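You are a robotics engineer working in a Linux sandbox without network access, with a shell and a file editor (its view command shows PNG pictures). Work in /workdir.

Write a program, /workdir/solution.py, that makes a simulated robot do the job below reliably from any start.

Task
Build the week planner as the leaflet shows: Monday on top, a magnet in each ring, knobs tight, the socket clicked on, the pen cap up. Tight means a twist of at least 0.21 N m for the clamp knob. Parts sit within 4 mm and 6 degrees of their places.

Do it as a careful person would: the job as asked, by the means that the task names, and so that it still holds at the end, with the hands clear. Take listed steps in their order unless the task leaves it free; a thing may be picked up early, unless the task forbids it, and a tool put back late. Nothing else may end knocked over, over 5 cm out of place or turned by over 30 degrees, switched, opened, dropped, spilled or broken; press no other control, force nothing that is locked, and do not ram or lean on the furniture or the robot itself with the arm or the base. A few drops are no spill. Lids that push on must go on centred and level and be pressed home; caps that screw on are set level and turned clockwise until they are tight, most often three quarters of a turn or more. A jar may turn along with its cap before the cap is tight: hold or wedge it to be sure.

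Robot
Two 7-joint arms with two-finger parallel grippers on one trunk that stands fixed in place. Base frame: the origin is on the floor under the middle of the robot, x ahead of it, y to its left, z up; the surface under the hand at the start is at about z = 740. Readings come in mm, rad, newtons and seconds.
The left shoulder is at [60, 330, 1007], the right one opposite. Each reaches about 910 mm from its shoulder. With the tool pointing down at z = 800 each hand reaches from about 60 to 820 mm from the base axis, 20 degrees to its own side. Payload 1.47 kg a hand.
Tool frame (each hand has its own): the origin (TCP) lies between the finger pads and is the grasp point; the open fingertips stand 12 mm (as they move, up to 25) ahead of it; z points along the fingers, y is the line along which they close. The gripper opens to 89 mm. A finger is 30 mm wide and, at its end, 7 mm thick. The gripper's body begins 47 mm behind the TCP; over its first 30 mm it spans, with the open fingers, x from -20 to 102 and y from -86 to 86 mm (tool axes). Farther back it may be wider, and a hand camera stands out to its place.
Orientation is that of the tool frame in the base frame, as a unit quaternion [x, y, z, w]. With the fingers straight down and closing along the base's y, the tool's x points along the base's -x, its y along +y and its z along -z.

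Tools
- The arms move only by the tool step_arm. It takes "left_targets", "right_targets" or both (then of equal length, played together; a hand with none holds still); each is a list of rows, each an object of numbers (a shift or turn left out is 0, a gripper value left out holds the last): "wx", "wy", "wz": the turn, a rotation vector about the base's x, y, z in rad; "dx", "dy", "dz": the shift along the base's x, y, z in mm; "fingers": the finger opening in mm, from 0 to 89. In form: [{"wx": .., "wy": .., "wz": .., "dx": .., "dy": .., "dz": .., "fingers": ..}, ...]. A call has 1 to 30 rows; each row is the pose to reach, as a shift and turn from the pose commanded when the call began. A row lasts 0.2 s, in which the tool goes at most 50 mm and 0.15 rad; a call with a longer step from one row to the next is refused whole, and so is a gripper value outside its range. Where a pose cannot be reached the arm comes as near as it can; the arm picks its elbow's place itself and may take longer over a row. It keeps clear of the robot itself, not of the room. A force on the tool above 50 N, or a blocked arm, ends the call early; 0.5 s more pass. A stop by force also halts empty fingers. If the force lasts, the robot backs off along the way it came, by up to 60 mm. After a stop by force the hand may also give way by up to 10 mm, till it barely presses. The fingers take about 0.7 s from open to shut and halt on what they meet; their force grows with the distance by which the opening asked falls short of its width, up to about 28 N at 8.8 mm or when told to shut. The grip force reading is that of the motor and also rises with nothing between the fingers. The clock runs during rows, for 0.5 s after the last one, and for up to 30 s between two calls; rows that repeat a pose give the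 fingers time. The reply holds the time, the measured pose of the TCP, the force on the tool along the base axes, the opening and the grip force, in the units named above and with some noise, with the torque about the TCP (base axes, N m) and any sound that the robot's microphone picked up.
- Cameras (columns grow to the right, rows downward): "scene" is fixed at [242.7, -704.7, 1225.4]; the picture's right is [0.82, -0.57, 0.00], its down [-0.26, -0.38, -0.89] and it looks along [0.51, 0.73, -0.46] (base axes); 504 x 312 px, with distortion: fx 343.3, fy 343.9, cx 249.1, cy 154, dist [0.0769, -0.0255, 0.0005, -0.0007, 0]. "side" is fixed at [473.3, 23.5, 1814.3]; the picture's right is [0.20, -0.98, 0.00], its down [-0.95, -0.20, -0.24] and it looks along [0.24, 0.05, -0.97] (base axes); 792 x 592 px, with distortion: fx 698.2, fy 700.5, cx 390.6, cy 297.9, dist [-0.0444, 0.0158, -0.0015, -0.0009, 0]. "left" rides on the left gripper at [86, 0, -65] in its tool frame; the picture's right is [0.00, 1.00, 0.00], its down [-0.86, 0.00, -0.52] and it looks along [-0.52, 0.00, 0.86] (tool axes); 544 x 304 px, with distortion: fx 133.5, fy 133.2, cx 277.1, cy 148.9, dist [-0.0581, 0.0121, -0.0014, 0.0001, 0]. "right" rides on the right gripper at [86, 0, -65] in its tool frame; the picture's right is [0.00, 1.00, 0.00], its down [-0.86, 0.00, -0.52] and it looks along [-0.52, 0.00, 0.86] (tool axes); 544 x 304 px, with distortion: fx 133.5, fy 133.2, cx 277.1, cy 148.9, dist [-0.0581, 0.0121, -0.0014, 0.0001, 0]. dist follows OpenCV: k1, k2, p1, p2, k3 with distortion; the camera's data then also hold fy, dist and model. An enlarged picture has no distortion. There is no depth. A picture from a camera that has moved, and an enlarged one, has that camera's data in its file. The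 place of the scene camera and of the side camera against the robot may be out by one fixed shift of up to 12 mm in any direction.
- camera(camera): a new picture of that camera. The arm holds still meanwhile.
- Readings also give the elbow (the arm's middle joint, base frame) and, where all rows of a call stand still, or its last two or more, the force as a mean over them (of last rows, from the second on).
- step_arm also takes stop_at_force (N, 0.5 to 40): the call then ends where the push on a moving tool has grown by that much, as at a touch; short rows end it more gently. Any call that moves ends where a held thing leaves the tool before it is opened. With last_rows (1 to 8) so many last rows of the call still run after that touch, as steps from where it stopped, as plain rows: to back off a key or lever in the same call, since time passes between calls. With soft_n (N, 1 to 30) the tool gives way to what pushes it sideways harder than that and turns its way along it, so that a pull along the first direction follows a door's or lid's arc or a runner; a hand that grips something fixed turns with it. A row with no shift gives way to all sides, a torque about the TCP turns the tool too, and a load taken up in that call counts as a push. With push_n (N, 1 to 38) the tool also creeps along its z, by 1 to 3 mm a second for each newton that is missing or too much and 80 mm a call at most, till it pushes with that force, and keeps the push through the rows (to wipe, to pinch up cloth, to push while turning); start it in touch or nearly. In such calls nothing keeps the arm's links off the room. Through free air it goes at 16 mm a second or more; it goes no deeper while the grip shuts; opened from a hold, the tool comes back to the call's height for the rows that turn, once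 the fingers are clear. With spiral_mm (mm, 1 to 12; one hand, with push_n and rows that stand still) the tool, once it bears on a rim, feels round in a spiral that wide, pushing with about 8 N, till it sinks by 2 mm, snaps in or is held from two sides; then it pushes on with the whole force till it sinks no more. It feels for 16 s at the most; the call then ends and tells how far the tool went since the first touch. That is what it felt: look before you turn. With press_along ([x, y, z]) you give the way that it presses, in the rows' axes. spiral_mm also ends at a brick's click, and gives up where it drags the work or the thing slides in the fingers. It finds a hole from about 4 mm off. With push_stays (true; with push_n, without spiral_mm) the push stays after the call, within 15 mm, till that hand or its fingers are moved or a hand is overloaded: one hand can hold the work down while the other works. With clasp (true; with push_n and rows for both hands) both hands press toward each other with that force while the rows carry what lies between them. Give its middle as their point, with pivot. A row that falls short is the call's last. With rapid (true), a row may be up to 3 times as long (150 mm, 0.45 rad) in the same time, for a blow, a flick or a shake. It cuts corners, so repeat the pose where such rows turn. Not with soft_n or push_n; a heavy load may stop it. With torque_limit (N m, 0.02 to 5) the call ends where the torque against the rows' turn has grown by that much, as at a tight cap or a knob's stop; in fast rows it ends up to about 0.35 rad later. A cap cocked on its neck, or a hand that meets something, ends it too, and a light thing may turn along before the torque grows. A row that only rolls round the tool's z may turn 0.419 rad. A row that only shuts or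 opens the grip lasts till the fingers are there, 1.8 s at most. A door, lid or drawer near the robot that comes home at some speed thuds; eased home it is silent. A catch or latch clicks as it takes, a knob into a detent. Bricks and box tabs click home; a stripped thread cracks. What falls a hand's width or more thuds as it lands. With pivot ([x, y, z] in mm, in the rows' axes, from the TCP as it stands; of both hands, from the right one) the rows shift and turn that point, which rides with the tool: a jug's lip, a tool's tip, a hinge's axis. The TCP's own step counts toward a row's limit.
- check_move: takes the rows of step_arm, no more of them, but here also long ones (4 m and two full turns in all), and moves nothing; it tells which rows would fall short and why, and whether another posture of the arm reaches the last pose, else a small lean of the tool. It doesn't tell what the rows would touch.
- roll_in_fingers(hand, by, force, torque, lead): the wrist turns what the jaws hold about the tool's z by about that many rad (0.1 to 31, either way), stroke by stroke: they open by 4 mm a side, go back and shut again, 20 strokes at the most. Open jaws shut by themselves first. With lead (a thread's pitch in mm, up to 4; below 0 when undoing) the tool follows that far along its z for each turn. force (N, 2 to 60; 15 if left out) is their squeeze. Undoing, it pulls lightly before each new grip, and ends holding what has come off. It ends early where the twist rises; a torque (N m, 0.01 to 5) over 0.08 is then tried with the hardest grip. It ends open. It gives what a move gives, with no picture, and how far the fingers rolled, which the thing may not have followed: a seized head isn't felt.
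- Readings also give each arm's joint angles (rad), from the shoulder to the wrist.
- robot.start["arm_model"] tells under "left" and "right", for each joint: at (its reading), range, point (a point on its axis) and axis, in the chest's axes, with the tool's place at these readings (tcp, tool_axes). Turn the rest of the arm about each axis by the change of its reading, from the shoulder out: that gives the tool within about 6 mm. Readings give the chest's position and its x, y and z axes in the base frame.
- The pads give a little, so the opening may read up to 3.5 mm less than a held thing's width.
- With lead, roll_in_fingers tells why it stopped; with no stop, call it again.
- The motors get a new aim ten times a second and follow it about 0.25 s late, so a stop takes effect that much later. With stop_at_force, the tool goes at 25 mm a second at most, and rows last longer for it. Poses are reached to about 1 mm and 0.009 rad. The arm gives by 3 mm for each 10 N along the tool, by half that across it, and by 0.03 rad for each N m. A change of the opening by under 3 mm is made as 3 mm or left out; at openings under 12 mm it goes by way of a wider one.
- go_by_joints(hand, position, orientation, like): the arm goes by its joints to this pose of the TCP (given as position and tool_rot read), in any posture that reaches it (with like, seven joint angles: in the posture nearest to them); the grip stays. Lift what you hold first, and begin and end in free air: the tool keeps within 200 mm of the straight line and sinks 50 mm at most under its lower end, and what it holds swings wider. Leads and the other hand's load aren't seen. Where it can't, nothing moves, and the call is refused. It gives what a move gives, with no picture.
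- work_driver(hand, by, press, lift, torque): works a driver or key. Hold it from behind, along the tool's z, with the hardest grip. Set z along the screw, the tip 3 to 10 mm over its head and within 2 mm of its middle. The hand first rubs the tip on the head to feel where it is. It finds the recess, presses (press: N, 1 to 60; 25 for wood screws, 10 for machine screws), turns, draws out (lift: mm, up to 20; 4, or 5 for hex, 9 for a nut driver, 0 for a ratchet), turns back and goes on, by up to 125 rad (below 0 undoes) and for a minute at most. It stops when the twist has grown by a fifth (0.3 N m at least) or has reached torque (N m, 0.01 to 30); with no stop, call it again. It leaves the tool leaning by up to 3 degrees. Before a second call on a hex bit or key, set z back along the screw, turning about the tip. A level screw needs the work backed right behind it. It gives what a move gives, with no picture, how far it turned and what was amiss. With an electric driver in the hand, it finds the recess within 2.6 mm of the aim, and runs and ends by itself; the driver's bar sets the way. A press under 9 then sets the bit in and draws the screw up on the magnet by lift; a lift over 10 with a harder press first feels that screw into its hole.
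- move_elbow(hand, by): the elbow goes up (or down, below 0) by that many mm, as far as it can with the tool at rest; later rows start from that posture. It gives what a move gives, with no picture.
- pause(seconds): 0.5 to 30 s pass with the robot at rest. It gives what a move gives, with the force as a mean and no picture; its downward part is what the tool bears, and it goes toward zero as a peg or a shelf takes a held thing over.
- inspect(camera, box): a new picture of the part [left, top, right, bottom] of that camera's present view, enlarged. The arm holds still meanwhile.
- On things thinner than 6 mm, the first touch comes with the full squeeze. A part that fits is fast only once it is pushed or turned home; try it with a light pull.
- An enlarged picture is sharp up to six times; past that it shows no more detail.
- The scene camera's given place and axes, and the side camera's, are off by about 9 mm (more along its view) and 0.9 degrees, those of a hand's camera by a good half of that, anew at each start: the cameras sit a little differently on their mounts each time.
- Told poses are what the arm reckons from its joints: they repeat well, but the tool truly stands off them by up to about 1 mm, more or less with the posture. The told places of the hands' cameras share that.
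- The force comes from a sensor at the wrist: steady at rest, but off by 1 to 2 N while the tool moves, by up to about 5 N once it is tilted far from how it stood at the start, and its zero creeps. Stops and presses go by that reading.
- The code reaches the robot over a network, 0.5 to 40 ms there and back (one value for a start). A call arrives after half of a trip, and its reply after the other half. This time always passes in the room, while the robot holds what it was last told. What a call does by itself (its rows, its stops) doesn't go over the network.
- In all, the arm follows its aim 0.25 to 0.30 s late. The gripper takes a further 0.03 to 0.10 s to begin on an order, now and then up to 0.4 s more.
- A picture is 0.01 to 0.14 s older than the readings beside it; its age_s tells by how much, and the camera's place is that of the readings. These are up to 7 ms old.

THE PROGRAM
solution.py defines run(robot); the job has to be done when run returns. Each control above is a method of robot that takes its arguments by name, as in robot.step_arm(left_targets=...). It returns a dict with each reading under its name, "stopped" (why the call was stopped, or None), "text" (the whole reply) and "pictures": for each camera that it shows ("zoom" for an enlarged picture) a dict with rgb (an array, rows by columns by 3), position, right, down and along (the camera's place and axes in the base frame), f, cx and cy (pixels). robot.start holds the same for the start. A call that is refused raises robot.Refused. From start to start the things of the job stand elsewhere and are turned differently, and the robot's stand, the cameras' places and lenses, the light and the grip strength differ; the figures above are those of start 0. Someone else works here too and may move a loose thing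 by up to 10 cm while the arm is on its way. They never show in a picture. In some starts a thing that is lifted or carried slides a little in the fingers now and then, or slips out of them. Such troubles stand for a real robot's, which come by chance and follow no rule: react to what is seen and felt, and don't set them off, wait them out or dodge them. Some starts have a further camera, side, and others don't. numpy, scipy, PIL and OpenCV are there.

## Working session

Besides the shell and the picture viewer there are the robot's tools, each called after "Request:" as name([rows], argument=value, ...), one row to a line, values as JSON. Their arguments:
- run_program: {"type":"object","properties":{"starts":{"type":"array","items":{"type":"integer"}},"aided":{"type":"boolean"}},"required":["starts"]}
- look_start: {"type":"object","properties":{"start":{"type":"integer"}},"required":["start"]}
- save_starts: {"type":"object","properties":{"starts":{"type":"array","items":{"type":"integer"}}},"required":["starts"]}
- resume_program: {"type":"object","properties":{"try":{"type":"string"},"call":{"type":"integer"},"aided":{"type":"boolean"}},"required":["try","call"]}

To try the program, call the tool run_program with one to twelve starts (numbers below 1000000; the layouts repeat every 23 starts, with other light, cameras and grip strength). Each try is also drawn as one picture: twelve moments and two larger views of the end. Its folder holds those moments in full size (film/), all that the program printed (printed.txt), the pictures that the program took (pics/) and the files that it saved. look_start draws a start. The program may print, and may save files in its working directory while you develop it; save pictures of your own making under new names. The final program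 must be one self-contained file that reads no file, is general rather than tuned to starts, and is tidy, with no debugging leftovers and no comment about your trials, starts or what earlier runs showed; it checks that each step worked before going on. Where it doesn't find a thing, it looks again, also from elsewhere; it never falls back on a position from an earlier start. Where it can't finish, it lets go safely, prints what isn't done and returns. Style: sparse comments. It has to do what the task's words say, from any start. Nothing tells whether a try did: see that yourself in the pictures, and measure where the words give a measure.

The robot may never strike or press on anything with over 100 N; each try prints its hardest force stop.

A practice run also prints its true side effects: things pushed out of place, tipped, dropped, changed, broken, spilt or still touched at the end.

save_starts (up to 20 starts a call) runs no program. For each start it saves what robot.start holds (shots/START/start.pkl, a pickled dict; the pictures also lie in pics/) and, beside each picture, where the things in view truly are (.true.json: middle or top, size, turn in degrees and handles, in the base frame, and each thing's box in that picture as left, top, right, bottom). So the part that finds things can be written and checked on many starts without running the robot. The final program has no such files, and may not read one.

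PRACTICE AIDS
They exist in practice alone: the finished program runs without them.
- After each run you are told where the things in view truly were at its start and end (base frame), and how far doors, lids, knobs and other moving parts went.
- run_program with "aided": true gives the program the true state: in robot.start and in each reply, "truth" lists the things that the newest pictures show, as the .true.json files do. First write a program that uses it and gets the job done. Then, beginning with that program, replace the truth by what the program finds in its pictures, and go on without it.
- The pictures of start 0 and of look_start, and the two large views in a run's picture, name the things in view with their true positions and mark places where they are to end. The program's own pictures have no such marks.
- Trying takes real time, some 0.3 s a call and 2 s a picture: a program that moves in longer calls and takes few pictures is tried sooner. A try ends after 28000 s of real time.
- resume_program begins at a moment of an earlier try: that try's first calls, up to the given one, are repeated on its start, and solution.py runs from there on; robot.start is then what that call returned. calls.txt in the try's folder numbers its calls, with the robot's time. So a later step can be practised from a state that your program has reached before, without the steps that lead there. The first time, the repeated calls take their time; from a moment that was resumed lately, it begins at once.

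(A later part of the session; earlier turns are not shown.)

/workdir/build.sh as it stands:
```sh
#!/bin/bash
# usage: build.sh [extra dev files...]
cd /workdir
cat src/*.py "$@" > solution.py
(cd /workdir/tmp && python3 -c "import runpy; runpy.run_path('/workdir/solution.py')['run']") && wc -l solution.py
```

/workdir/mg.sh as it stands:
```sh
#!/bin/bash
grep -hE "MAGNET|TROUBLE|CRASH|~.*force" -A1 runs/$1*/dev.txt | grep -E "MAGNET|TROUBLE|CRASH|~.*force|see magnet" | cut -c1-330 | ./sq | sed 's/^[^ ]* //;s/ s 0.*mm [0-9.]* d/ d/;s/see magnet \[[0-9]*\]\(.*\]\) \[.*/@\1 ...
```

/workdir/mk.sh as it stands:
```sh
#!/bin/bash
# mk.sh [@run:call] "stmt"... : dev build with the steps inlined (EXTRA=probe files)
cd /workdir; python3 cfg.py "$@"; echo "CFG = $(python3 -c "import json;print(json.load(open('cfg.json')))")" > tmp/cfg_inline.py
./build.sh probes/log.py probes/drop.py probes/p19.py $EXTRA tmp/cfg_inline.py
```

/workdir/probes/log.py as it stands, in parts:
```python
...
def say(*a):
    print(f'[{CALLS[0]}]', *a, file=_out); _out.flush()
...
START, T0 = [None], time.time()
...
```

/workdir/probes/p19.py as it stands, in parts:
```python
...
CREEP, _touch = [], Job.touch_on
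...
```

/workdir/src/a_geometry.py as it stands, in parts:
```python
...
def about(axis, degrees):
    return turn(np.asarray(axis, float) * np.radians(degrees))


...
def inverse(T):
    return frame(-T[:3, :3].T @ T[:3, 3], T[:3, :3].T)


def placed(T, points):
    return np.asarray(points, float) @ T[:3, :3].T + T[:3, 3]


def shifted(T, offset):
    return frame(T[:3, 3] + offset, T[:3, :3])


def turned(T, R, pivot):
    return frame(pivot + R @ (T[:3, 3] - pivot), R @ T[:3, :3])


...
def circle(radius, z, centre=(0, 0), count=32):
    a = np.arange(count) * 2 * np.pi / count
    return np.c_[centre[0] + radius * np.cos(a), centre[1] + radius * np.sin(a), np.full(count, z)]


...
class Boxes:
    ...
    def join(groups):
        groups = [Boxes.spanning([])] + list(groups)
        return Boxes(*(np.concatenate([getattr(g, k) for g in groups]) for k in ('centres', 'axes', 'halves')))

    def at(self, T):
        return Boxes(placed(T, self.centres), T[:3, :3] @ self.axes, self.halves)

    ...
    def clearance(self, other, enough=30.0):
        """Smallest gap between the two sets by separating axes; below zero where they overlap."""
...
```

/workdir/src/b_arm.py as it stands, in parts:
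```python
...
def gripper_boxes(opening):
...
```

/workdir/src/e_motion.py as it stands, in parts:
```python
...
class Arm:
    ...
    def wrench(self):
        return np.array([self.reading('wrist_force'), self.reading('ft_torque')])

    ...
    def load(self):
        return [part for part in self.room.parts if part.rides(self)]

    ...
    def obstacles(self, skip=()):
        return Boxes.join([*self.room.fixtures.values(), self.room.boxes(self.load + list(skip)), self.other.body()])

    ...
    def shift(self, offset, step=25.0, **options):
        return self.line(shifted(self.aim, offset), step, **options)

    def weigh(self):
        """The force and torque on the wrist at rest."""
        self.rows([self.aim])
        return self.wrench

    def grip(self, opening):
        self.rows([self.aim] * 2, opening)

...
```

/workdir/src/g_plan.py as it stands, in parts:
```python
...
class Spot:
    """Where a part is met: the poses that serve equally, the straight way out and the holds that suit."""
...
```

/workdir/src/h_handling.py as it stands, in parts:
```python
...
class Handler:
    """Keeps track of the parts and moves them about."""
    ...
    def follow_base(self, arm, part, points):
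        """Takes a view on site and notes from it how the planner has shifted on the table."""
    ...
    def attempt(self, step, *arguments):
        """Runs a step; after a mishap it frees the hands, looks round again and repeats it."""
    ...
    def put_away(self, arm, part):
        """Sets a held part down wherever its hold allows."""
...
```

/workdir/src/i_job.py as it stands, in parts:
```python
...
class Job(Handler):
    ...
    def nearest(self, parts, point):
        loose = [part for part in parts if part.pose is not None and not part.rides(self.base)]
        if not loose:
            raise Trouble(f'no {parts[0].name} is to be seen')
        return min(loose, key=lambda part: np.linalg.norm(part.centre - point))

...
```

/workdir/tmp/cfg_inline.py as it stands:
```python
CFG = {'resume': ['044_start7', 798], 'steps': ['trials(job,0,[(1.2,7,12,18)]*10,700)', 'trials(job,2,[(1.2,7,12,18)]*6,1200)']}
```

```bash
cd /workdir && cat src/d_kit.py; cat probes/p19.py
```

```text
# ---------------------------------------------------------------- the kit

DAYS = {'Friday': 'orange', 'Thursday': 'pink', 'Wednesday': 'blue', 'Tuesday': 'green', 'Monday': 'yellow'}
RIDGE_Y, RIDGE_TOP, PLATE_TOP, HOLE_X, STUD_X = 20.0, 40.0, 16.0, 115.0, 119.5
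POST_FOOT, POST_BODY, POST_LENGTH, STRIP_HEIGHT = 6.0, 187.0, 221.0, 30.0
RAIL_TOP, POCKET_FLOOR, SOCKET_TOP, PEN_FLOOR, RACK_FLOOR = 213.0, 8.0, 64.0, 27.0, 4.0
POCKET, SOCKET_STUD = (-59.6, -30.7), (112.0, -35.0)


class Hold:
    """A way to pinch a part: the tool's pose in the part's frame, and the width between the pads.

    A loose part may also be met with the tool leaning, as the closing fingers then turn it into line.
    """

    def __init__(self, tool, width, cost, leans=()):
        self.tool, self.width, self.cost, self.leans = tool, width, cost, leans

    def fits(self, opening):
        return opening > max(self.width - 4.5, 2)


class Kind:
    """What a sort of part looks like, how it can lie on the table and how it can be held."""

    def __init__(self, shape, colour, ups, round_=False, rolls=2, symmetry=1, shiny=False, cradle=0.0):
        self.shape, self.colour, self.round, self.shiny = shape.done(), colour, round_, shiny
        self.holds, self.marks, self.ups, self.cradle = [], [], [unit(np.array(up, float)) for up in ups], cradle
        self.long = long = Z if round_ else np.eye(3)[np.argmax(shape.high - shape.low)]
        self.slender = (shape.high - shape.low) @ long > 5 * np.median(shape.high - shape.low)
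        across = X if long[2] else Z
        self.lookalikes = [turned(np.eye(4), about(across, flip) @ about(long, roll), shape.middle)
                           for roll in np.arange(0, 360, 360 / rolls) for flip in (0, 180)]
        self.spins = [frame(R=about(Z, angle)) for angle in np.arange(0, 360, 360 / (24 if round_ else symmetry))]
        cloud = np.random.default_rng(0).uniform(shape.low, shape.high, (400, 3))
        self.inner = cloud[np.any([(cloud @ n.T < d - 1).all(1) for n, d in shape.solids], 0)][:80]

    def pinch(self, axis, width, points, toward, spread, depths, cost=0.0, leans=()):
        """Adds holds that close along the axis, the fingers pointing within spread degrees of toward."""
        opened = gripper_boxes(min(width + 7, 89))
        for angle, sign, (k, depth) in itertools.product(range(-spread, min(spread + 1, 180), 15), (1, -1),
                                                         enumerate(depths)):
            z = about(axis, angle) @ toward
            R = np.c_[np.cross(sign * axis, z), sign * axis, z]
            for point in np.array(points, float):
                tool = frame(point + z * (depth - fingertip(width)), R)
                if opened.at(tool).clearance(self.shape.boxes) > 0.4:
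                    askew = abs((angle + 45) % 90 - 45) / 90
                    lever = np.linalg.norm(point - self.shape.middle) / 70
                    leaning = [turned(tool, about(self.long, s * lean), point) for lean in leans for s in (1, -1)]
                    self.holds.append(Hold(tool, width, cost + 0.5 * k + askew + lever ** 2, leaning))
        return self

    def mark(self, x, y, z, normal, look, expected=1.0):
        """Adds a patch that tells lookalike poses apart: it has a colour, bears print or is darker than what is above it."""
        points = np.random.default_rng(0).uniform(*np.transpose([x, y, z]), (60, 3))
        self.marks.append((points[points[:, 0].argsort()], normal, look, expected))
        return self

    def resting(self, up, x=0.0, y=0.0, yaw=0.0):
        """The pose on the table with this side up and, at yaw 0, the longest side along x."""
        along = np.eye(3)[np.argmax((self.shape.high - self.shape.low) * (np.abs(up) < 0.5))]
        side = unit(np.cross(up, Z if self.round and abs(up[2]) < 0.5 else along))
        R = about(Z, yaw) @ np.array([np.cross(side, up), side, up])
        middle = R @ self.shape.middle
        return frame((x - middle[0], y - middle[1], TABLE - np.min(self.shape.corners @ up)), R)

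    def settled(self, T):
        """The nearest pose in which the part lies on the bare table."""
        side, step = (self.ups[-1], 15) if self.round else (Y, 90)
        up = T[:3, :3] @ max([Z, -Z] + [about(Z, angle) @ side for angle in range(0, 360, step)], key=T[2, :3].dot)
        T = turned(T, Rotation.align_vectors([Z], [up])[0].as_matrix(), placed(T, self.shape.middle))
        return shifted(T, (TABLE - placed(T, self.shape.corners)[:, 2].min()) * Z)

    def outlined(self, T, views, edge, random):
        """A pose near T at which the part covers as much of its colour in the views, and as little else, as may be."""
        cloud, centre, R = self.inner - self.shape.middle, placed(T, self.shape.middle), T[:3, :3]
        cloud = np.vstack([cloud, random.choice(self.shape.points, 50) - self.shape.middle])
        worths = [(view.tone(self.colour) - 0.55) * view.clear_at(centre[2], edge) for view in views]
        reach = np.r_[12 + 40 * self.long, 0.15 + self.long] if np.ptp(cloud @ self.long) > 100 else np.repeat([14, 1.2], 3)
        best = np.zeros((1, 6))
        for scale in np.geomspace(1, 0.02, 12):
            moves = np.vstack([best, random.choice(best, 500) + random.normal(size=(500, 6)) * reach * scale])
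            turns = Rotation.from_rotvec(-moves[:, 3:]).as_matrix()
            points = (cloud @ turns + moves[:, None, :3]) @ R.T + centre
            cover = 0
            for view, worth in zip(views, worths):
                pixels = view.project(points)
                spread = (pixels - pixels.mean(1, keepdims=True)) / view.f
                area = np.sqrt(np.linalg.det(spread.transpose(0, 2, 1) @ spread))
                cover = cover + area * np.mean(sample(worth, pixels) * view.inside(pixels), 1)
            best = moves[np.argsort(np.maximum(TABLE - 3 - points[..., 2].min(1), 0) - cover)[:25]]
        return turned(shifted(T, R @ best[0, :3]), turn(R @ best[0, 3:]), centre + R @ best[0, :3])

    def mismatch(self, T, views):
        """How badly the marks in sight agree with this pose, and how many of them are in sight."""
        errors = []
        for (points, normal, look, expected), view in itertools.product(self.marks, views):
            points = placed(T, points)
            sight = unit(view.eye - points[0])
            if self.round:
                points = points + self.shape.high[0] * unit(sight - T[:3, 2] * (sight @ T[:3, 2]))
            seen = view.sees(points)
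            if seen.mean() > 0.7 and (normal is None or sight @ T[:3, :3] @ normal > 0.45):
                light, above = (view.values(view.image, points[seen] + rise * T[:3, 2]).sum(1) for rise in (0, 6))
                if look == 'print':
                    value = np.clip((np.abs(np.diff(light)).mean() / (light.mean() + 20) - 0.04) / 0.08, 0, 1)
                elif look == 'darker':
                    value = np.mean(light < 0.75 * above)
                else:
                    value = view.values(view.tone(look), points[seen]).mean()
                errors.append(abs(value - expected))
        return np.mean(errors) if errors else 0.3, len(errors)

    def slid(self, T, view):
        """The pose, shifted along a long part's length, at which its colour ends where the part does."""
        low, high = np.sort(self.shape.hulls[0] @ self.long)[[0, -1]]
        section = self.inner - np.outer(self.inner @ self.long, self.long)
        depth = np.outer(np.linspace(0, 14, len(section)), self.long)
        within = np.vstack([section + low * self.long + depth, section + high * self.long - depth])
        beyond = np.vstack([section + low * self.long - depth, section + high * self.long + depth])

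        def contrast(shift):
            pose = T @ frame(shift * self.long)
            bare = beyond[~hidden(beyond, placed(inverse(pose), view.eye), self.shape.solids[:1], 0)]
            tones = [(view.values(view.tone(self.colour), p) - 0.5) @ view.sees(p) if len(p) else 0
                     for p in (placed(pose, within), placed(pose, bare))]
            return tones[0] - tones[1] - 0.15 * abs(shift) - 12 * (shift != 0)

        return T @ frame(max(range(-100, 101, 2), key=contrast) * self.long)

    def fill(self, T, views):
        """The share of the part's outline that has its colour."""
        points = placed(T, self.inner)
        tones = np.concatenate([view.values(view.tone(self.colour), points)[view.sees(points)] for view in views])
        return tones.mean() if len(tones) > 5 else 0.0


def base_kind():
    shape = Shape(3).box((-135, 135), (-60, 1), (1.9, 15)).box((-135, 135), (39, 60), (1.9, 15))
    shape.box((-135, 135), (1, 39), (1.9, 39.2)).cone((7, 7), (15, 23.4), SOCKET_STUD, (False, True))
    for x in (-HOLE_X, HOLE_X):
        shape.loop(rectangle((x - 11.2, x + 11.2), (RIDGE_Y - 11.2, RIDGE_Y + 11.2), 38.2), Z)
    shape.loop(rectangle((POCKET[0] - 36.6, POCKET[0] + 36.6), (POCKET[1] - 17.6, POCKET[1] + 17.6), 15), Z)
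    kind = Kind(shape, 'dark', [Z], rolls=1)
    kind.lookalikes = [np.eye(4), frame(R=about(Z, 180))]
    shape.corners[shape.corners[:, 2] < 2, 2] = 0
    (left, front), (right, back) = np.add(POCKET, [(-36.6, -17.6), (36.6, 17.6)])
    plate = [[(-135, 135), y, (1.9, 16)] for y in ((-60, front), (back, 60))]
    plate += [[x, (front, back), (1.9, z)] for x, z in (((-135, left), 16), ((left, right), POCKET_FLOOR), ((right, 135), 16))]
    shape.boxes = Boxes.join([Boxes.spanning(plate), shape.boxes.only([2, 3])])
    return kind.pinch(Y, 38, [(x, RIDGE_Y, 28) for x in (-30, 0, 30)], -Z, 45, (7, 3, -1))


def post_kind():
    shape = Shape().box((-10.9, 10.9), (-10.9, 10.9), (0, POST_BODY))
    shape.cone((3.7, 3.7), (POST_BODY, POST_LENGTH - 0.4), (HOLE_X - STUD_X, 0), (False, True))
    for y in (-3.7, 3.7):
        shape.line((10.9, y, 0), (10.9, y, POST_BODY), X, X)
        for z, normal in ((0, -Z), (POST_BODY, Z)):
            shape.line((10.9, y, z), (2.5, y, z), normal, normal)
    kind = Kind(shape, 'light', [Y], rolls=4, shiny=True)
    kind.lookalikes += [flip @ frame((POST_LENGTH - POST_BODY) * Z) for flip in kind.lookalikes[1::2]]
    kind.mark((-5.5, -3.5), (-1, 1), (194, 215), None, 'grey')
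    kind.mark((3, 7), (-1, 1), (196, 215), None, 'grey', 0).mark((-7, 7), (-7, 7), (5, 25), None, 'grey')
    for axis in (X, Y):
        kind.pinch(axis, 22, [(0, 0, z) for z in (85, 110, 135)], np.cross(axis, Z), 180, (7, 2))
        kind.pinch(axis, 22, [(0, 0, 170)], -Z, 30, (6,))
    return kind


def strip_kind(colour):
    kind = Kind(Shape(3).box((-111.6, 111.6), (-3, 3), (0.3, 29.6)), colour, [Z, Y])
    for x, normal in itertools.product((-1, 1), (-Y, Y)):
        kind.mark(sorted((97 * x, 78 * x)), 3 * normal[[1, 1]], (9, 21), normal, 'print', x < 0 and normal[1] < 0)
    kind.pinch(Y, 6, [(x, 0, 24) for x in range(-90, 91, 15)], -Z, 30, (8, 3), 0, (15, 30))
    kind.pinch(Y, 6, [(x, 0, 6) for x in range(-90, 91, 30)], Z, 30, (6,), 1.0, (15, 30))
    for face in (Y, -Y):
        kind.pinch(Z, 30, [(x, 0, 15) for x in (-100, -85, -60, -35, 35, 60, 85, 100)], face, 0, (1.4,), 1.0)
    return kind


def rail_kind():
    shape = Shape(3).box((-135, 135), (-10.9, 10.9), (0.3, 19.6))
    for x, (z, normal) in itertools.product((-STUD_X, STUD_X), ((0.3, -Z), (19.6, Z))):
        shape.loop(circle(6.1, z, (x, 0), 16), normal)
    kind = Kind(shape, 'navy', [Z], rolls=4, symmetry=2)
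    for side in (-1, 1):
        kind.mark((-70, 70), (11 * side,) * 2, (6, 14), side * Y, 'print')
        kind.mark((-70, 70), (-4, 4), (10 + 10 * side,) * 2, side * Z, 'print', 0)
    points = [(x, 0, 10) for x in (-60, -30, 0, 30, 60)]
    return kind.pinch(Y, 22, points, -Z, 45, (6, 1, -4)).pinch(Z, 20, points, Y, 180, (7,), 1.5)


def knob_kind():
    shape = Shape(1.5).cone((14.2, 15), (0, 0.8), rims=(True, False)).cone((15, 15), (0.8, 13.2), rims=(False, False))
    shape.cone((15, 14.2), (13.2, 14), rims=(False, True)).loop(circle(5.1, 14), Z).loop(circle(5.1, 0), -Z)
    return Kind(shape, 'dark', [Z, X], True, 1).pinch(Y, 30, [(0, 0, 7)], -Z, 180, (4, -2, -6))


def magnet_kind():
    shape = Shape(1.5).cone((11, 11), (0, 3.4))
    for radii, heights in (((11, 6.9), (3.4, 6)), ((6.9, 6.9), (6, 16.7)), ((6.9, 8), (16.7, 18.6))):
        shape.cone(radii, heights, rims=(False, False))
    shape.cone((8, 8), (18.6, 22.6), rims=(False, True))
    kind = Kind(shape, 'red', [Z, (1, 0, -0.16)], True, 1).pinch(Y, 16, [(0, 0, 20)], -Z, 45, (11, 7, 4))
    kind.pinch(Y, 16, [(4.7, 0, 20)], about(Y, 10) @ -Z, 0, (11.5,), 0.1)
    kind.pinch(Y, 16, [(0, 0, 27)], -kind.ups[1], 15, (5, 3), 1.5)
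    return kind.pinch(Y, 22, [(0, 0, 2)], Z, 60, (6,), 2.0)


def eraser_kind():
    shape = Shape().box((-35, 35), (-16.7, 16.7), (0.3, 4)).box((-35, 35), (-16.7, 16.7), (4, 25.5))
    kind = Kind(shape, 'light', [Z, Y], symmetry=2)
    for side in (-1, 1):
        kind.mark((-28, 28), (16.7 * side,) * 2, (1.5, 3), side * Y, 'darker')
        kind.mark((35 * side,) * 2, (-12, 12), (1.5, 3), side * X, 'darker')
    kind.pinch(X, 70, [(0, 0, 17)], -Z, 180, (8, 3, -3))
    return kind.pinch(Y, 33, [(0, 0, 15)], -Z, 180, (9, 3, -3)).pinch(Z, 26, [(0, 0, 13)], Y, 180, (9, 3))


def socket_kind():
    shape = Shape(1.5).cone((12.9, 12.9), (0.2, 47.8)).loop(circle(8.7, 47.8), Z).loop(circle(7, 0.2), -Z)
    return Kind(shape, 'teal', [Z, X], True, 1).pinch(Y, 26, [(0, 0, 34)], -Z, 180, (10, 5))


def pen_kind():
    shape = Shape().cone((7.75, 7.75), (0.5, 133.3)).cone((7.75, 7.75), (94, 100))
    kind = Kind(shape, 'purple', [X], True, 1, cradle=1.5).mark((-2, 2), (-2, 2), (96, 98), None, 'purple', 0)
    return kind.pinch(Y, 16, [(0, 0, z) for z in (67, 82)], -Z, 180, (4, 1))
import json
CREEP, _touch = [], Job.touch_on
def touch_on(magnet, seat):
    arm = magnet.carrier; f = arm.wrench[0]; out = seat[:3, 2]; r = _touch(magnet, seat); d = (magnet.pose - seat)[:3, 3]; f = arm.wrench[0] - f
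    CREEP.append('ON g%.1f h%.1f F%.1f,%.1f' % (d @ out, d[2], f @ out, f[2]) if r else '-')
    if time.time() - T0 > LIMIT[0]: raise RuntimeError('time')
    return r
Job.touch_on, LIMIT = staticmethod(touch_on), [1e9]
_follow = Handler.follow_base
def follow(self, arm, part, points):
    v = _follow(self, arm, part, points)
    if CREEP and part.carrier is not arm:
        level = min(self.rings, key=lambda l: abs(self.strips[l].centre[2] - part.centre[2])); ring = self.strips[level].pose @ self.rings[level]; t = ''
        m, s = (min((t for t in TRUTH.get('things', []) if w in t['name']), key=lambda t: np.linalg.norm(t['centre'] - ring[:3, 3]), default=None) for w in ('magnet', 'strip'))
        if m and s: t = f"{((m['centre'] - ring[:3, 3]) - (s['centre'] - self.strips[level].centre)).round(1)} t{m['tilt']}"
        say('  MAGNET', level, *CREEP, t, 'base', truly(self.base)); CREEP.clear()
    return v
Handler.follow_base = follow
def fussy(n, limit):
    global MAGNET_GOES; LIMIT[0] = limit
    MAGNET_GOES = ((0, 0.25),) * n + MAGNET_GOES
_click = Job.click_socket
def click(self):
    rec = []
    def c(*a, **k): r = Room.call(self.room, *a, **k); rec.append(max((a.wrench[0][2], a.pose[2, 3]) for a in self.room.arms)); return r
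    self.room.call = c
    try: return _click(self)
    finally: del self.room.call; say('  socket', self.room.snaps, ' '.join('%.0f:%.1f' % (f, z - TABLE) for f, z in rec if f > 3))
Job.click_socket = click
def crash(): say('CRASH', ' | '.join(l.strip() for l in traceback.format_exc().split('\n') if '~~' not in l and '^^' not in l)[-500:])
def main(robot):
    global Job
    cfg = CFG
    job = make_job(robot, cfg.get('resume')); N = int(os.getcwd().split('start')[-1]); S = list(job.steps()); attempt = job.attempt
    def logged(step, *a):
        i = next(i for i, s in enumerate(S) if s[1:] == (step, *a))
        say('STEP', i, S[i][0], 't', round(job.room.readings['t']), 'real', round(time.time() - T0)); attempt(step, *a); checkpoint(job, '')
    job.attempt = logged
    def go(*ix):
        for i in ix: job.attempt(*S[i][1:])
    def whole(first=0):
        global Job
        real, Job, job.steps = Job, lambda robot: job, lambda: S[first:]
        try: src_run(robot)
        finally: Job = real
        say('END t', round(job.room.readings['t']), 'real', round(time.time() - T0))
    def once(*ix):
        for i in ix:
            try: S[i][1](*S[i][2:])
            except (Trouble, DeadEnd): [job.free_hand(a) for a in job.room.arms]
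    def tolerant(first=0):
        for i in range(first, len(S)):
            try: go(i)
            except (Trouble, DeadEnd) as e:
                say('FAILED', i, e); print('FAILED', i, e)
                if i < 10: break
                job.recover()
        job.stand_clear(); say('END t', round(job.room.readings['t']), 'real', round(time.time() - T0))
    for line in cfg['steps']:
        try: exec(line, dict(globals(), job=job, N=N, go=go, whole=whole, tolerant=tolerant, once=once))
        except Exception: crash()
```

```bash
cd /workdir && cat probes/log.py | cut -c1-260 && cat probes/p21.py | cut -c1-240 && ls -la runs/06[0-5]*/ | grep -E "runs|log.pkl|dev.txt"
```

```text
import pickle, os, time, traceback
LOG = []
_out = open('dev.txt', 'w')
np.set_printoptions(suppress=True, linewidth=200, precision=2, legacy='1.25')
CALLS = [0]
def say(*a):
    print(f'[{CALLS[0]}]', *a, file=_out); _out.flush()
def xyz(T): return np.r_[T[:3,3],np.degrees(turn_vector(T[:3,:3]))]
_call = Room.call
def call(self, control, **k):
    try: r = _call(self, control, **k)
    except Trouble as e:
        say('REFUSED', control, {a: np.round(b, 2) for a, b in k.items() if a in ('position', 'like')}, self.readings.get(k.get('hand', 'left') + '_joint angles'), str(e)[:200]); CALLS[0] += 1; raise
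    CALLS[0] += 1
    if r.get('truth') and control == 'inspect': TRUTH['things'] = r['truth']['things'] if isinstance(r['truth'], dict) else r['truth']
    extra = [l for l in r['text'].split('\n') if not l.startswith(('t:', 'left_', 'right_', 'chest', 'left joints', 'right joints')) and 'joints allow' not in l and 'stops so far' not in l] if control not in ('inspect', 'camera') else []
    if (r.get('stopped') or extra) and not (len(extra) == 1 and 'as much as was asked' in extra[0]): say('  ~', control, ' | '.join(extra).replace('the force on the tool changed by as much as was asked; the commanded pose now lies on the row\'s line, as far al
    return r
Room.call = call
_picture = Arm.picture
def picture(self, points=None, least=91):
    v = _picture(self, points, least); v.index = len(LOG)
    if len(LOG) > 20: settle(LOG[-20])
    LOG.append(dict(rgb=cv2.imencode('.jpg', np.ascontiguousarray(v.rgb), [cv2.IMWRITE_JPEG_QUALITY, 97, cv2.IMWRITE_JPEG_SAMPLING_FACTOR, cv2.IMWRITE_JPEG_SAMPLING_FACTOR_444])[1].tobytes(), f=v.f, cx=v.centre[0], cy=v.centre[1], pose=v.pose, tool=self.pose, 
    return v
Arm.picture = picture
_sighting = Sighting.__init__
def sighting(self, kind, guess, views, sigma, *a, **k):
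    _sighting(self, kind, guess, views, sigma, *a, **k)
    if not QUIET[0]:
        name = NAMES.get(id(kind))
        for v in views: LOG[v.index]['fits'].append((name, guess, self.pose, sigma, a))
        say('  see', name, [v.index for v in views], 'q %.2f s %.2f n %d mm %.2f' % (self.quality, self.fit.score, self.fit.count, self.mismatch), 'd', placed(self.pose, kind.shape.middle) - placed(guess, kind.shape.middle), np.degrees(turn_vector(self.pose[:3
Sighting.__init__ = sighting
QUIET, NAMES, TAG = [False], {}, ['']
_identify = Handler.identify
def identify(self, parts, former, views):
    QUIET[0] = True; t0 = time.time()
    lost = [p for p in parts if p.pose is None]
    try: return _identify(self, parts, former, views)
    finally:
        QUIET[0] = False
        say('found', views[0].index, views[-1].index, round(time.time() - t0, 1), '; '.join(f'{p.name[:4]} ' + ('MISSING' if p.pose is None else str(p.centre.round().astype(int))) for p in lost))
Handler.identify = identify
_examine = Handler.examine
def examine(self, part):
    a, t0 = part.pose, time.time(); FALLEN.clear(); _examine(self, part)
    for s in FALLEN:
        for v in s.views: LOG[v.index]['fits'].append((NAMES.get(id(part.kind)), a, s.pose, None, ()))
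        was = part.pose; part.put(s.pose)
        say('EXAMINE', part.name, was is not None, part.centre.round(), 'up', part.pose[2, :3].round(2), 'moved', np.round(gap(a, part.pose)), 'q', [round(s.quality, 2)], [v.index for v in s.views], truly(part), 'mm %.2f %.0fs' % (s.mismatch, time.time() - t0)
FALLEN, _fallen = [], fallen_sighting
def fallen_sighting(*a): FALLEN.append(_fallen(*a)); return FALLEN[-1]
Handler.examine = examine
_gone = Handler.gone
def gone(self, part, views):
    QUIET[0] = True
    try: return _gone(self, part, views)
    finally: QUIET[0] = False
Handler.gone = gone
def traced(cls, name, show):
    f = getattr(cls, name)
    def g(self, *a, **k):
        t0 = time.time(); r = f(self, *a, **k); say(name, show(self, r, *a), '%.1fs' % (time.time() - t0)); return r
    setattr(cls, name, g)
def pose_words(T):
    z = T[:3, 2]; return f'{T[:3,3].round().astype(int)} z{z.round(2)} x{T[:3,0].round(1)}'
def leg_words(legs): return ' + '.join(f'{l.take.arm.hand} c{l.cost:.1f} h{l.take.hold.tool[:3,3].round()} o{l.take.opening} {pose_words(l.take.pose @ l.take.grasp)} -> {pose_words(l.leave.pose @ l.leave.grasp)}' for l in legs) or 'NONE'
traced(Planner, 'relay', lambda s, r, *a: s.part.name + ' ' + leg_words(r)); traced(Planner, 'handover', lambda s, r, *a: s.part.name + ' ' + leg_words(r))
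_take = Handler.take
def take(self, part, leg):
    say('TAKE', part.name, leg_words([leg])); _take(self, part, leg); say('  held', leg.take.arm.width, truly(part))
Handler.take = take
TRUTH = {}
def truly(part):
    word = part.name.split()[-1]
    things = [t for t in TRUTH.get('things', []) if word in t['name']]
    if not things or part.pose is None: return ''
    mid = np.array([0, 0, 20.]) if word == 'base' else part.shape.middle
    c = placed(part.pose, mid); t = min(things, key=lambda t: np.linalg.norm(t['centre'] - c))
    return f"true{(t['centre'] - c).round(1)} y{t['yaw']:.0f} t{t['tilt']}"
_lower = Handler.lower
def lower(part, goal, *a, **k):
    arm = part.carrier; _line = arm.line; rec = []
    def line(T, *a, **k):
        s = _line(T, *a, **k); rec.append((xyz(inverse(goal) @ part.pose), arm.wrench)); return s
    arm.line = line
    try: return _lower(part, goal, *a, **k)
    finally:
        del arm.line
        rest = rec[0][1]; W = np.array([(w - rest).ravel() for _, w in rec[1:]])
        say('  lower end', rec[-1][0].round(1), 'F', W[-1].round(1), 'steps', len(rec), 'maxlat %.1f maxT %.2f' % (np.abs(W[:, :2]).max(), np.abs(W[:, 3:]).max()), 'Fz', ' '.join('%.0f:%.0f' % (p[2], (w[0] - rest[0]) @ goal[:3, 2]) for p, w in rec[2:] if abs((
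Handler.lower = staticmethod(lower)
_line_up = Handler.line_up
def line_up(self, part, seat):
    r = _line_up(self, part, seat); say('  lined', r, truly(part), 'base', truly(self.base)); return r
Handler.line_up = line_up
_confirm = Handler.confirm
def confirm(self, arm, part):
    try: return _confirm(self, arm, part)
    finally: say('  CONFIRM', part.name, truly(part), 'base', truly(self.base))
Handler.confirm = confirm
_fit = Fit.__init__
def fit(self, shots, guess, sigma, *a, **k):
    _fit(self, shots, guess, sigma, *a, **k)
    if shots[0][0].spacing == 2.5:
        v = shots[0][1]; c = k.get('pivot'); c = guess[:3, 3] if c is None else c
        LOG[v.index]['built'] = ({k: x for k, x in vars(shots[0][0]).items() if k not in ('boxes', 'rows')}, self.pose)
        say('  site', v.index, 'q %.2f n %d' % (self.score, self.count), 'd', placed(self.pose @ inverse(guess), c) - c, np.degrees(turn_vector(self.pose[:3,:3] @ guess[:3,:3].T)), 'eye', v.eye.round())
Fit.__init__ = fit
_trouble = Trouble.__init__
def trouble(self, *a): _trouble(self, *a); say('TROUBLE', str(self)[:150])
Trouble.__init__ = trouble
def settle(p):
    v = p.pop('view', None)
    if v: p['blockers'] = vars(v.blockers); p['pose2'] = v.pose; p['shade'] = v.shade
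def save():
    for p in LOG: settle(p)
    pickle.dump(LOG, open('log.pkl', 'wb'))
def cube(c, r): return np.array(c) + r * np.array(list(itertools.product((-1, 1), repeat=3)))
def plain(job, v):
    if isinstance(v, Part): return ('@part', job.room.parts.index(v))
    if isinstance(v, Arm): return ('@arm', v.hand)
    if isinstance(v, Boxes): return ('@boxes', vars(v))
    if isinstance(v, Hold): return ('@hold', vars(v))
    if isinstance(v, dict): return {k: plain(job, x) for k, x in v.items()}
    if isinstance(v, list): return [plain(job, x) for x in v]
    return v
def live(job, v):
    if isinstance(v, tuple) and len(v) == 2 and isinstance(v[0], str) and v[0][0] == '@':
        return job.room.parts[v[1]] if v[0] == '@part' else getattr(job.room, v[1]) if v[0] == '@arm' else Hold(**v[1]) if v[0] == '@hold' else Boxes(**v[1])
    if isinstance(v, dict): return {k: live(job, x) for k, x in v.items()}
    if isinstance(v, list): return [live(job, x) for x in v]
    return v
def state(job):
    drop = ('room', 'robot', 'kind', 'shape', 'chain', 'lens', 'readings', 'arms', 'steps', 'attempt')
    return [(o, {k: v for k, v in vars(o).items() if k not in drop}) for o in [job, job.room, *job.room.arms, *job.room.parts]]
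def checkpoint(job, name):
    st = {k: v for k, v in START[0].items() if k != 'truth'}; st['pictures'] = {h: dict(st['pictures'][h], rgb=np.zeros(st['pictures'][h]['rgb'].shape[:2] + (0,))) for h in ('left', 'right')}
    pickle.dump((CALLS[0], st, {k: v for k, v in job.room.readings.items() if k not in ('pictures', 'truth')}, [plain(job, d) for o, d in state(job)]), open(f'ck_{CALLS[0]}.pkl', 'wb'))
    pass
START, T0 = [None], time.time()
def make_job(robot, resume=None):
    if resume:
        CALLS[0], st, readings, states = pickle.load(open(f'/workdir/runs/{resume[0]}/ck_{resume[1]}.pkl', 'rb'))
        class Shim:
            start = st
            def __getattr__(s, n): return getattr(robot, n)
        job = Job(Shim()); START[0] = st
        job.room.readings.update(readings); job.room.readings.update(robot.start)
        for (o, _), d in zip(state(job), states): vars(o).update(live(job, d))
    else:
        job = Job(robot); START[0] = robot.start
    NAMES.update({id(p.kind): i for i, p in enumerate(job.room.parts)}); NAMES.update({id(p.kind): p.name.split()[-1] if 'strip' not in p.name else p.kind.colour for p in job.room.parts})
    return job
src_run = run
def run(robot):
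    try: main(robot)
    except Exception: say('CRASH', ' | '.join(l.strip() for l in traceback.format_exc().split('\n') if '~~' not in l and '^^' not in l)[-700:]); print('crash')
    finally: save()
def trials(job, level, plan, limit):
    strip = job.strips[level]; ring = strip.pose @ job.rings[level]
    magnet, out = job.nearest(job.magnets, ring[:3, 3]), ring[:3, 2]; around = placed(ring, circle(70, 0)); side = np.cross(Z, out)
    spot = Spot([ring @ spin for spin in magnet.kind.spins[6::12]], 35 * out, lambda hold: hold.tool[2, 2] < -0.95)
    berth = job.bring(magnet, spot); arm, seat = berth.arm, inverse(strip.pose) @ berth.pose
    A = np.c_[out, side, Z]; o = arm.other
    top = job.site(-60 * o.side, RIDGE_Y, RAIL_TOP)[:3, 3]
    for yaw, pitch in ((-60 * o.side, 20), (-90 * o.side, 25), (-30 * o.side, 20), (0, 0)):
        R = tool_axes(yaw, pitch); tool = frame(top - R @ (-16, 0, fingertip(0)), R)
        if o.reach(shifted(tool, 40 * Z), [shifted(tool, -10 * Z)], opening=0, avoid=[arm.body().at(frame(-40 * out))]): break
    else: say('TRIAL no helper'); return
    o.line(shifted(tool, 8 * Z), 8); r0 = o.weigh()[0]; o.line(shifted(tool, -5 * Z), 2, stop_at_force=4)
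    for k in range(20):
        if (o.wrench[0] - r0)[2] < 25: o.shift(-1.5 * Z)
    say('TRIAL helper', yaw, pitch, (o.wrench[0] - r0).round(1))
    for forces in plan:
        if time.time() - T0 > limit: break
        job.follow_base(arm, magnet, around); seated = strip.pose @ seat @ inverse(magnet.offset)
        arm.line(shifted(seated, 6 * out), 8); rest = arm.weigh()[0]
        F = lambda: (arm.wrench[0] - rest) @ A
        P = lambda: (arm.pose - seated)[:3, 3] @ A
        rec = []
        for force in forces:
            for k in range(14):
                if F()[0] > force: break
                arm.shift(-(0.8 if force < 2 else 1.2) * out)
            rec.append('%.1f:%.0f' % (P()[0], F()[0]))
            for k in range(20):
                if F()[0] < 2.5: break
                arm.shift(max(0.5, (F()[0] - 3) / 5) * out)
            arm.shift(1.6 * Z); rec += ['%.1f,%.1f' % (F()[0], F()[2])]; on = F()[2] < -0.7 - 0.4 * max(F()[0], 0); arm.shift(-1.6 * Z)
            rec.append('ON' if on else '|')
            if on: break
        say('TRIAL', level, *rec)
        arm.shift(9 * out, 30); arm.shift(21 * out)
        if arm.width < 10: say('TRIAL lost'); return
    o.shift(40 * Z, 5); job.park(o); job.put_away(arm, magnet)
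runs/060_start7/:
-rw-r--r--  1 agent agent    14290 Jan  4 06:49 dev.txt
-rw-r--r--  1 agent agent 66798903 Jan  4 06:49 log.pkl
runs/061_start7/:
-rw-r--r--  1 agent agent    16264 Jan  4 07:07 dev.txt
-rw-r--r--  1 agent agent 89822195 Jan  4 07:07 log.pkl
runs/062_start7/:
-rw-r--r--  1 agent agent    13891 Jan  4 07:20 dev.txt
-rw-r--r--  1 agent agent 58899817 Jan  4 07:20 log.pkl
runs/063_start7/:
-rw-r--r--  1 agent agent    12223 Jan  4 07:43 dev.txt
-rw-r--r--  1 agent agent 76021190 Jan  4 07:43 log.pkl
runs/064_start7/:
-rw-r--r--  1 agent agent     5830 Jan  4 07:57 dev.txt
-rw-r--r--  1 agent agent 14211266 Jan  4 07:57 log.pkl
runs/065_start7/:
-rw-r--r--  1 agent agent    2514 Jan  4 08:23 dev.txt
-rw-r--r--  1 agent agent 2499739 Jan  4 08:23 log.pkl
```

```bash
cd /workdir && grep -n "LOG.append" probes/log.py | cut -c250-500; python3 - <<'E'
import pickle, numpy as np
L=pickle.load(open('runs/063_start7/log.pkl','rb'))
print(len(L), L[5].keys())
t=L[-5].get('truth'); 
print([ (x['name'], x['centre']) for x in (t['things'] if isinstance(t,dict) else t)][:14]); print((t['things'] if isinstance(t,dict) else t)[0])
E
./mg.sh 063 | cut -c1-150 | head -30
```

```text
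ol=self.pose, hand=self.hand, w=self.width, tag=TAG[0], mount=self.mount, white=self.white, call=CALLS[0], fits=[], view=v))
98 dict_keys(['rgb', 'f', 'cx', 'cy', 'pose', 'tool', 'hand', 'w', 'tag', 'mount', 'white', 'call', 'fits', 'built', 'blockers', 'pose2', 'shade'])
 0 - - - - - - - - - - - - - - - - - - - - - - - - - - - - - - [-11.8 3.5 9.9] t90 b[0.4 0.5 0] y-91 | q 0.52 d [0.04 4.33 7.97]
 0 - - - - - - - - - - - - - - - - - - - - - - - - - - ON g0.4 h11.1 F0.2,-0.5 [-48.1 11.4 -29.1] t100 b[1.5 0 0] y-92 | q 0.01 d [0.41 1.86 4.22]
TROUBLE the magnet has fallen off
 4 - - - ON g-0.2 h2.2 F0.4,-1.0 [-11.9 0.4 -0.1] t90 b[0.2 0.3 0] y-92 | q 0.16 d [0.02 1.1 0.25]
 4 - - - - ON g-1.3 h3.4 F0.1,-0.6 [-12.2 3.4 2.9] t90 b[2.5 -0.5 0] y-92 | q 0.17 d [0.38 2.59 3.25]
 4 ON g2.4 h1.9 F-0.0,-1.1 [-12.2 3.4 3.9] t91 b[3.7 -0.6 0] y-92 | q 0.14 d [0.33 3.18 4.91]
 4 ON g-0.5 h3.5 F-0.2,-1.4 [-11 4.4 2.9] t89 b[1 0.5 0] y-92 | q 0.17 d [-0.34 3.5 2.97]
 4 ON g-1.1 h4.1 F-0.1,-2.9 [-12.2 7.4 4.9] t90 b[0.9 0.3 0] y-92 | q 0.20 d [0.06 5.21 5.29]
 4 - - - - - - - - ON g-0.7 h6.0 F-0.2,-3.0 [-12.1 3.4 1.9] t90 b[1.7 0 0] y-92 | q 0.24 d [0.56 4.66 2.65]
 4 ON g-1.6 h6.4 F0.6,-0.7 [-11.1 5.4 0.9] t90 b[1.1 -0.1 0] y-92 | q 0.22 d [1.08 5.71 1.2]
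CRASH most recent call last): | File "solution.py", line 2450, in main | try: exec(line, dict(globals(), job=job, N=N, go=go, whole=whole, tolerant=toTraceback (most recent call last):
  File "<stdin>", line 5, in <module>
TypeError: 'NoneType' object is not iterable
```

```bash
cd /workdir && cp -r src bak/src_13a
cat > probes/p22.py <<'E'
def trials(job, level, limit):
    strip = job.strips[level]; rng = np.random.default_rng(1); magnet = None
    while time.time() - T0 < limit:
        ring = strip.pose @ job.rings[level]
        magnet, out = magnet or job.nearest(job.magnets, ring[:3, 3]), ring[:3, 2]; around = placed(ring, circle(70, 0)); side = np.cross(Z, out)
        spot = Spot([ring @ spin for spin in magnet.kind.spins[6::12]], 35 * out, lambda hold: hold.tool[2, 2] < -0.95)
        berth = job.attempt.__closure__ and Handler.attempt(job, job.bring, magnet, spot); arm, seat = berth.arm, inverse(strip.pose) @ berth.pose
        A = np.c_[out, side, Z]
        job.follow_base(arm, magnet, around)
        kinds = ['p3', 'p-3', 'y3', 'y-3', 'p6', 'p-6', 'y6', 'y-6', 'P', 'L']; rng.shuffle(kinds)
        rec = []
        for kind in ['b', 'b'] + kinds + ['b']:
            S = strip.pose @ seat
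            if kind[0] in 'py': S = turned(S, about(side if kind[0] == 'p' else Z, float(kind[1:])), S[:3, 3])
            tool = S @ inverse(magnet.offset)
            if gripper_boxes(16).at(tool).clearance(arm.obstacles([strip])) < -1: rec.append(kind + ':skip'); continue
            arm.line(shifted(tool, 20 * out))
            if kind == 'P':
                arm.line(shifted(tool, 4 * out)); r0 = arm.weigh()[0]; arm.line(shifted(tool, -6 * out), 1, stop_at_force=8); f = (arm.wrench[0] - r0) @ out
                arm.line(shifted(tool, 20 * out)); kind += '%.0f' % f
            if kind == 'L': arm.grip(14.5)
            trace, _line = [], arm.line
            def line(*a, **k):
                s = _line(*a, **k); trace.append(((magnet.pose - S)[:3, 3] @ out, arm.wrench @ A)); return s
            arm.line = line
            try: on = _touch(magnet, S)
            finally: del arm.line
            if on:
                arm.shift(0.8 * Z); fz = (arm.wrench @ A - trace[0][1])[0, 2]
            w = trace[-2 if on else -3]; dw = w[1] - trace[0][1]
            rec.append('%s:%s g%.1f F%.1f T%.0f,%.0f' % (kind, 'ON%.1f' % fz if on else '-', w[0], dw[0, 0], 100 * dw[1, 1], 100 * dw[1, 2]))
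            if kind == 'L': rec[-1] += ' w%.1f' % arm.width; arm.grip(4)
            arm.shift(9 * out, 30); arm.shift(12 * out)
            if time.time() - T0 > limit: break
        say('TRIAL', ' | '.join(rec))
        arm.shift(14 * out)
        Handler.attempt(job, lambda: magnet.carrier and job.put_away(arm, magnet))
E
sed -i 's/berth = job.attempt.__closure__ and Handler/berth = Handler/' probes/p22.py
EXTRA=probes/p22.py ./mk.sh @044_start7:798 "trials(job, 0, 840)"
```

```text
2489 solution.py
```

Request:
resume_program(try="044_start7", call=798, aided=true)

```text
start 7: the program ran to its end; ended at 1434 s after 141 calls; force stops 0; side effects: none; picture: runs/066_start7/film.png
truly, at the start (base frame, mm): planner base middle [699.0, 53.0, 760.0], turned -115.0 degrees; grooved post middle [714.0, -154.0, 751.0], turned -82.0 degrees; grooved post middle [696.0, -228.0, 751.0], turned -89.0 degrees; head rail middle [666.0, -284.0, 750.0], turned 4.0 degrees; day strip middle [729.0, 360.0, 759.0], turned -90.0 degrees; pin magnet middle [559.0, 146.0, 751.0], turned -70.0 degrees; day strip middle [553.0, 373.0, 755.0], turned -90.0 degrees; pin magnet middle [531.0, 94.0, 751.0], turned -107.0 degrees; day strip middle [787.0, 340.0, 743.0], turned -91.0 degrees; pin magnet middle [531.0, 46.0, 751.0], turned -88.0 degrees; day strip middle [573.0, 353.0, 743.0], turned -90.0 degrees; pin magnet middle [555.0, -9.0, 751.0], turned -87.0 degrees; day strip middle [671.0, 333.0, 759.0], turned -105.0 degrees; pin magnet middle [535.0, -97.0, 751.0], turned -76.0 degrees; planner pen middle [825.0, 320.0, 751.0], turned -180.0 degrees; mini eraser middle [879.0, -278.0, 753.0], turned -8.0 degrees
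truly, at the end (base frame, mm): planner base middle [618.0, 23.0, 760.0], turned -91.0 degrees; grooved post middle [639.0, 138.0, 856.0], turned -91.0 degrees; grooved post middle [637.0, -92.0, 857.0], turned 89.0 degrees; head rail middle [637.0, 23.0, 944.0], turned 89.0 degrees; day strip middle [638.0, 22.0, 795.0], turned -91.0 degrees; pin magnet middle [521.0, 220.0, 752.0], turned -85.0 degrees; day strip middle [638.0, 24.0, 825.0], turned -91.0 degrees; pin magnet middle [531.0, 94.0, 751.0], turned -107.0 degrees; day strip middle [638.0, 24.0, 855.0], turned -91.0 degrees; pin magnet middle [593.0, -13.0, 767.0], turned 73.0 degrees; day strip middle [638.0, 24.0, 885.0], turned -91.0 degrees; pin magnet middle [561.0, -179.0, 752.0], turned -72.0 degrees; day strip middle [638.0, 24.0, 915.0], turned -91.0 degrees; pin magnet middle [535.0, -97.0, 751.0], turned -76.0 degrees; planner pen middle [825.0, 320.0, 751.0], turned -180.0 degrees; mini eraser middle [879.0, -278.0, 753.0], turned -8.0 degrees
```

```bash
cd /workdir; cut -c1-420 runs/066*/dev.txt | ./sq | tail -42
```

```text
[798] TAKE magnet left c6.1 h[7 0 33] o36 [524 48 773] z[0.17 -0.05 -0.98] x[-1 0.3 -0.2] -> [607 -14 802] z[0.98 0 -0.17] x[0.2 0 1]
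[803] see magnet [0] q 0.65 s 0.65 n 164 mm 0.30 d [1.92 -0.8 -0.21] [-0.02 -0.09 -0.28]
[807] see magnet [1] q 0.27 s 0.27 n 104 mm 0.30 d [-0.06 0.05 0.23] [-0.03 -0.1 0]
[809] see magnet [2] q 0.29 s 0.29 n 104 mm 0.30 d [0 0.02 0.01] [0.01 -0.02 0]
[809] see magnet [2] q 0.30 s 0.30 n 104 mm 0.30 d [-0.09 0.05 0.08] [-0.02 -0.13 0]
[809] held 15.3 true[-1.2 0.2 0.2] y-88 t0
[815] see magnet [3] q 0.31 s 0.31 n 103 mm 0.30 d [-1.42 0 -0.91] [0 0.08 -0.01]
[815] see magnet [3] q 0.38 s 0.38 n 104 mm 0.30 d [-2.18 0.02 -0.08] [0 0.88 0]
[816] site 4 q 0.83 n 591 d [0.69 0.41 -1.32] [0.02 -0.01 0.02] eye [523 -15 895]
[939] TROUBLE the magnet has slipped out
[939] CRASH ceback (most recent call last): | File "solution.py", line 2450, in main | try: exec(line, dict(globals(), job=job, N=N, go=go, whole=whole, tolerant=tolerant, once=once)) | File "<string>", line 1, in <module> | File "solution.py", line 2477, in trials | try: on = _touch(magnet, S) | File "solution.py", line 2095, in touch_on | magnet.check_held() | File "solution.py", line 833, in check_held | raise Tro
```

```bash
cd /workdir && tail -4 runs/066*/calls.txt | cut -c1-200; python3 - <<'E'
s=open('probes/p22.py').read()
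s=s.replace(", 'P', 'L']", ", 'P']").replace("            if kind == 'L': rec[-1] += ' w%.1f' % arm.width; arm.grip(4)\n","            say('TRIAL', rec[-1], 'w', arm.width)\n").replace("        say('TRIAL', ' | '.join(rec))\n","        say('TRIAL NEW')\n")
open('probes/p22.py','w').write(s)
E
EXTRA=probes/p22.py ./mk.sh @044_start7:798 "trials(job, 0, 840)"
```

```text
936 1431.2 s step_arm
937 1432.0 s step_arm
938 1432.8 s step_arm
939 1433.7 s step_arm
2489 solution.py
```

Request:
resume_program(try="044_start7", call=798, aided=true)

```text
start 7: the program ran to its end; ended at 1958 s after 676 calls; force stops 0; side effects: none; picture: runs/067_start7/film.png
truly, at the start (base frame, mm): planner base middle [699.0, 53.0, 760.0], turned -115.0 degrees; grooved post middle [714.0, -154.0, 751.0], turned -82.0 degrees; grooved post middle [696.0, -228.0, 751.0], turned -89.0 degrees; head rail middle [666.0, -284.0, 750.0], turned 4.0 degrees; day strip middle [729.0, 360.0, 759.0], turned -90.0 degrees; pin magnet middle [559.0, 146.0, 751.0], turned -70.0 degrees; day strip middle [553.0, 373.0, 755.0], turned -90.0 degrees; pin magnet middle [531.0, 94.0, 751.0], turned -107.0 degrees; day strip middle [787.0, 340.0, 743.0], turned -91.0 degrees; pin magnet middle [531.0, 46.0, 751.0], turned -88.0 degrees; day strip middle [573.0, 353.0, 743.0], turned -90.0 degrees; pin magnet middle [555.0, -9.0, 751.0], turned -87.0 degrees; day strip middle [671.0, 333.0, 759.0], turned -105.0 degrees; pin magnet middle [535.0, -97.0, 751.0], turned -76.0 degrees; planner pen middle [825.0, 320.0, 751.0], turned -180.0 degrees; mini eraser middle [879.0, -278.0, 753.0], turned -8.0 degrees
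truly, at the end (base frame, mm): planner base middle [612.0, 16.0, 760.0], turned -92.0 degrees; grooved post middle [636.0, 131.0, 856.0], turned -92.0 degrees; grooved post middle [628.0, -99.0, 856.0], turned 88.0 degrees; head rail middle [631.0, 16.0, 944.0], turned 88.0 degrees; day strip middle [632.0, 16.0, 795.0], turned -92.0 degrees; pin magnet middle [521.0, 220.0, 752.0], turned -85.0 degrees; day strip middle [632.0, 15.0, 825.0], turned -92.0 degrees; pin magnet middle [531.0, 94.0, 751.0], turned -107.0 degrees; day strip middle [632.0, 16.0, 855.0], turned -92.0 degrees; pin magnet middle [619.0, -179.0, 752.0], turned -103.0 degrees; day strip middle [632.0, 16.0, 885.0], turned -92.0 degrees; pin magnet middle [561.0, -179.0, 752.0], turned -72.0 degrees; day strip middle [632.0, 17.0, 915.0], turned -92.0 degrees; pin magnet middle [535.0, -97.0, 751.0], turned -76.0 degrees; planner pen middle [825.0, 320.0, 751.0], turned -180.0 degrees; mini eraser middle [879.0, -278.0, 753.0], turned -8.0 degrees
```

```bash
cd /workdir; grep -E "TRIAL|TROUBLE|TAKE|CRASH" runs/067*/dev.txt | cut -c1-60 | ./sq | sed 's/^[^ ]* //;s/TRIAL //;s/ w 15.*//' | tr '\n' '|' | sed 's/NEW|/\n/g'; python3 - <<'E'
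import re,glob
print(open(glob.glob('/workdir/runs/067*/dev.txt')[0]).read().count('~'))
E
```

```text
TAKE magnet left c6.1 h[7 0 33] o36 [524 48 773]|b:ON-3.6 g1.5 F-3.4 T14,-1|b:- g3.0 F1.1 T4,-2|y-6:- g3.8 F1.5 T-1,1|p3:- g3.0 F2.3 T-4,-5|p-3:- g2.5 F1.8 T4,2|p6:- g9.4 F9.0 T-4,-2|y3:- g3.5 F1.7 T-2,-5|p-6:- g3.7 F1.6 T-4,-1|P1:- g3.5 F2.2 T-4,-3|y6:ON0.3 g3.9 F2.3 T-2,0|y-3:- g3.6 F1.9 T-5,2|b:- g3.6 F1.4 T1,4|
TAKE magnet right c6.3 h[7 0 33] o36 [613 -180 |b:ON-3.3 g0.2 F-2.7 T-3,5 w 14.7|b:- g3.2 F2.7 T4,-2 w 14.7|p-3:- g3.3 F2.8 T2,-2 w 14.7|y-6:- g4.1 F2.2 T-6,4|y6:- g4.2 F1.6 T0,2 w 14.7|p3:- g3.9 F2.4 T-7,1 w 14.7|y3:- g3.6 F2.0 T-2,2|y-3:- g3.8 F2.2 T-5,-2 w 14.7|p6:- g4.0 F1.9 T-5,-1 w 14.7|p-6:- g3.9 F1.8 T-3,0 w 14.7|P1:- g3.8 F1.7 T-1,3 w 14.7|b:- g4.0 F1.6 T0,2 w 14.7|
TAKE magnet right c5.7 h[7 0 33] o36 [612 -180 |b:ON-3.0 g0.8 F0.3 T-6,-9 w 14.7|b:- g4.5 F1.4 T-4,-1 w 14.7|p-3:- g4.6 F2.1 T-2,-1 w 14.7|y-3:- g4.9 F2.4 T-8,-1 w 14.7|y6:- g5.0 F2.8 T-4,-6|p3:- g4.8 F1.4 T-4,-1|y-6:- g5.1 F1.9 T0,3 w 14.7|p6:- g5.1 F2.6 T-6,-1 w 14.7|p-6:- g5.0 F1.6 T1,1 w 14.7|P1:- g4.4 F1.8 T-2,-3 w 14.7|y3:- g4.7 F2.0 T-7,-9|b:- g4.0 F3.9 T-6,-3 w 14.7|
TAKE magnet right c5.7 h[7 0 33] o36 [613 -180 |b:ON-3.8 g1.3 F1.5 T3,-3 w 14.7|b:- g3.5 F0.5 T9,-2 w 14.7|p3:- g2.6 F2.8 T2,-3 w 14.7|y3:- g3.0 F2.8 T-5,-4|y-6:- g3.8 F1.5 T-2,-1 w 14.7|p-3:- g3.2 F1.6 T0,-2 w 14.7|y-3:- g4.0 F1.2 T-1,-3 w 14.7|y6:- g4.6 F2.2 T-3,5|p6:- g4.5 F1.7 T-4,-1|p-6:- g4.7 F2.7 T4,-5 w 14.7|P0:- g4.5 F1.4 T-3,1 w 14.7|b:- g4.0 F2.6 T0,-4 w 14.7|
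0
```

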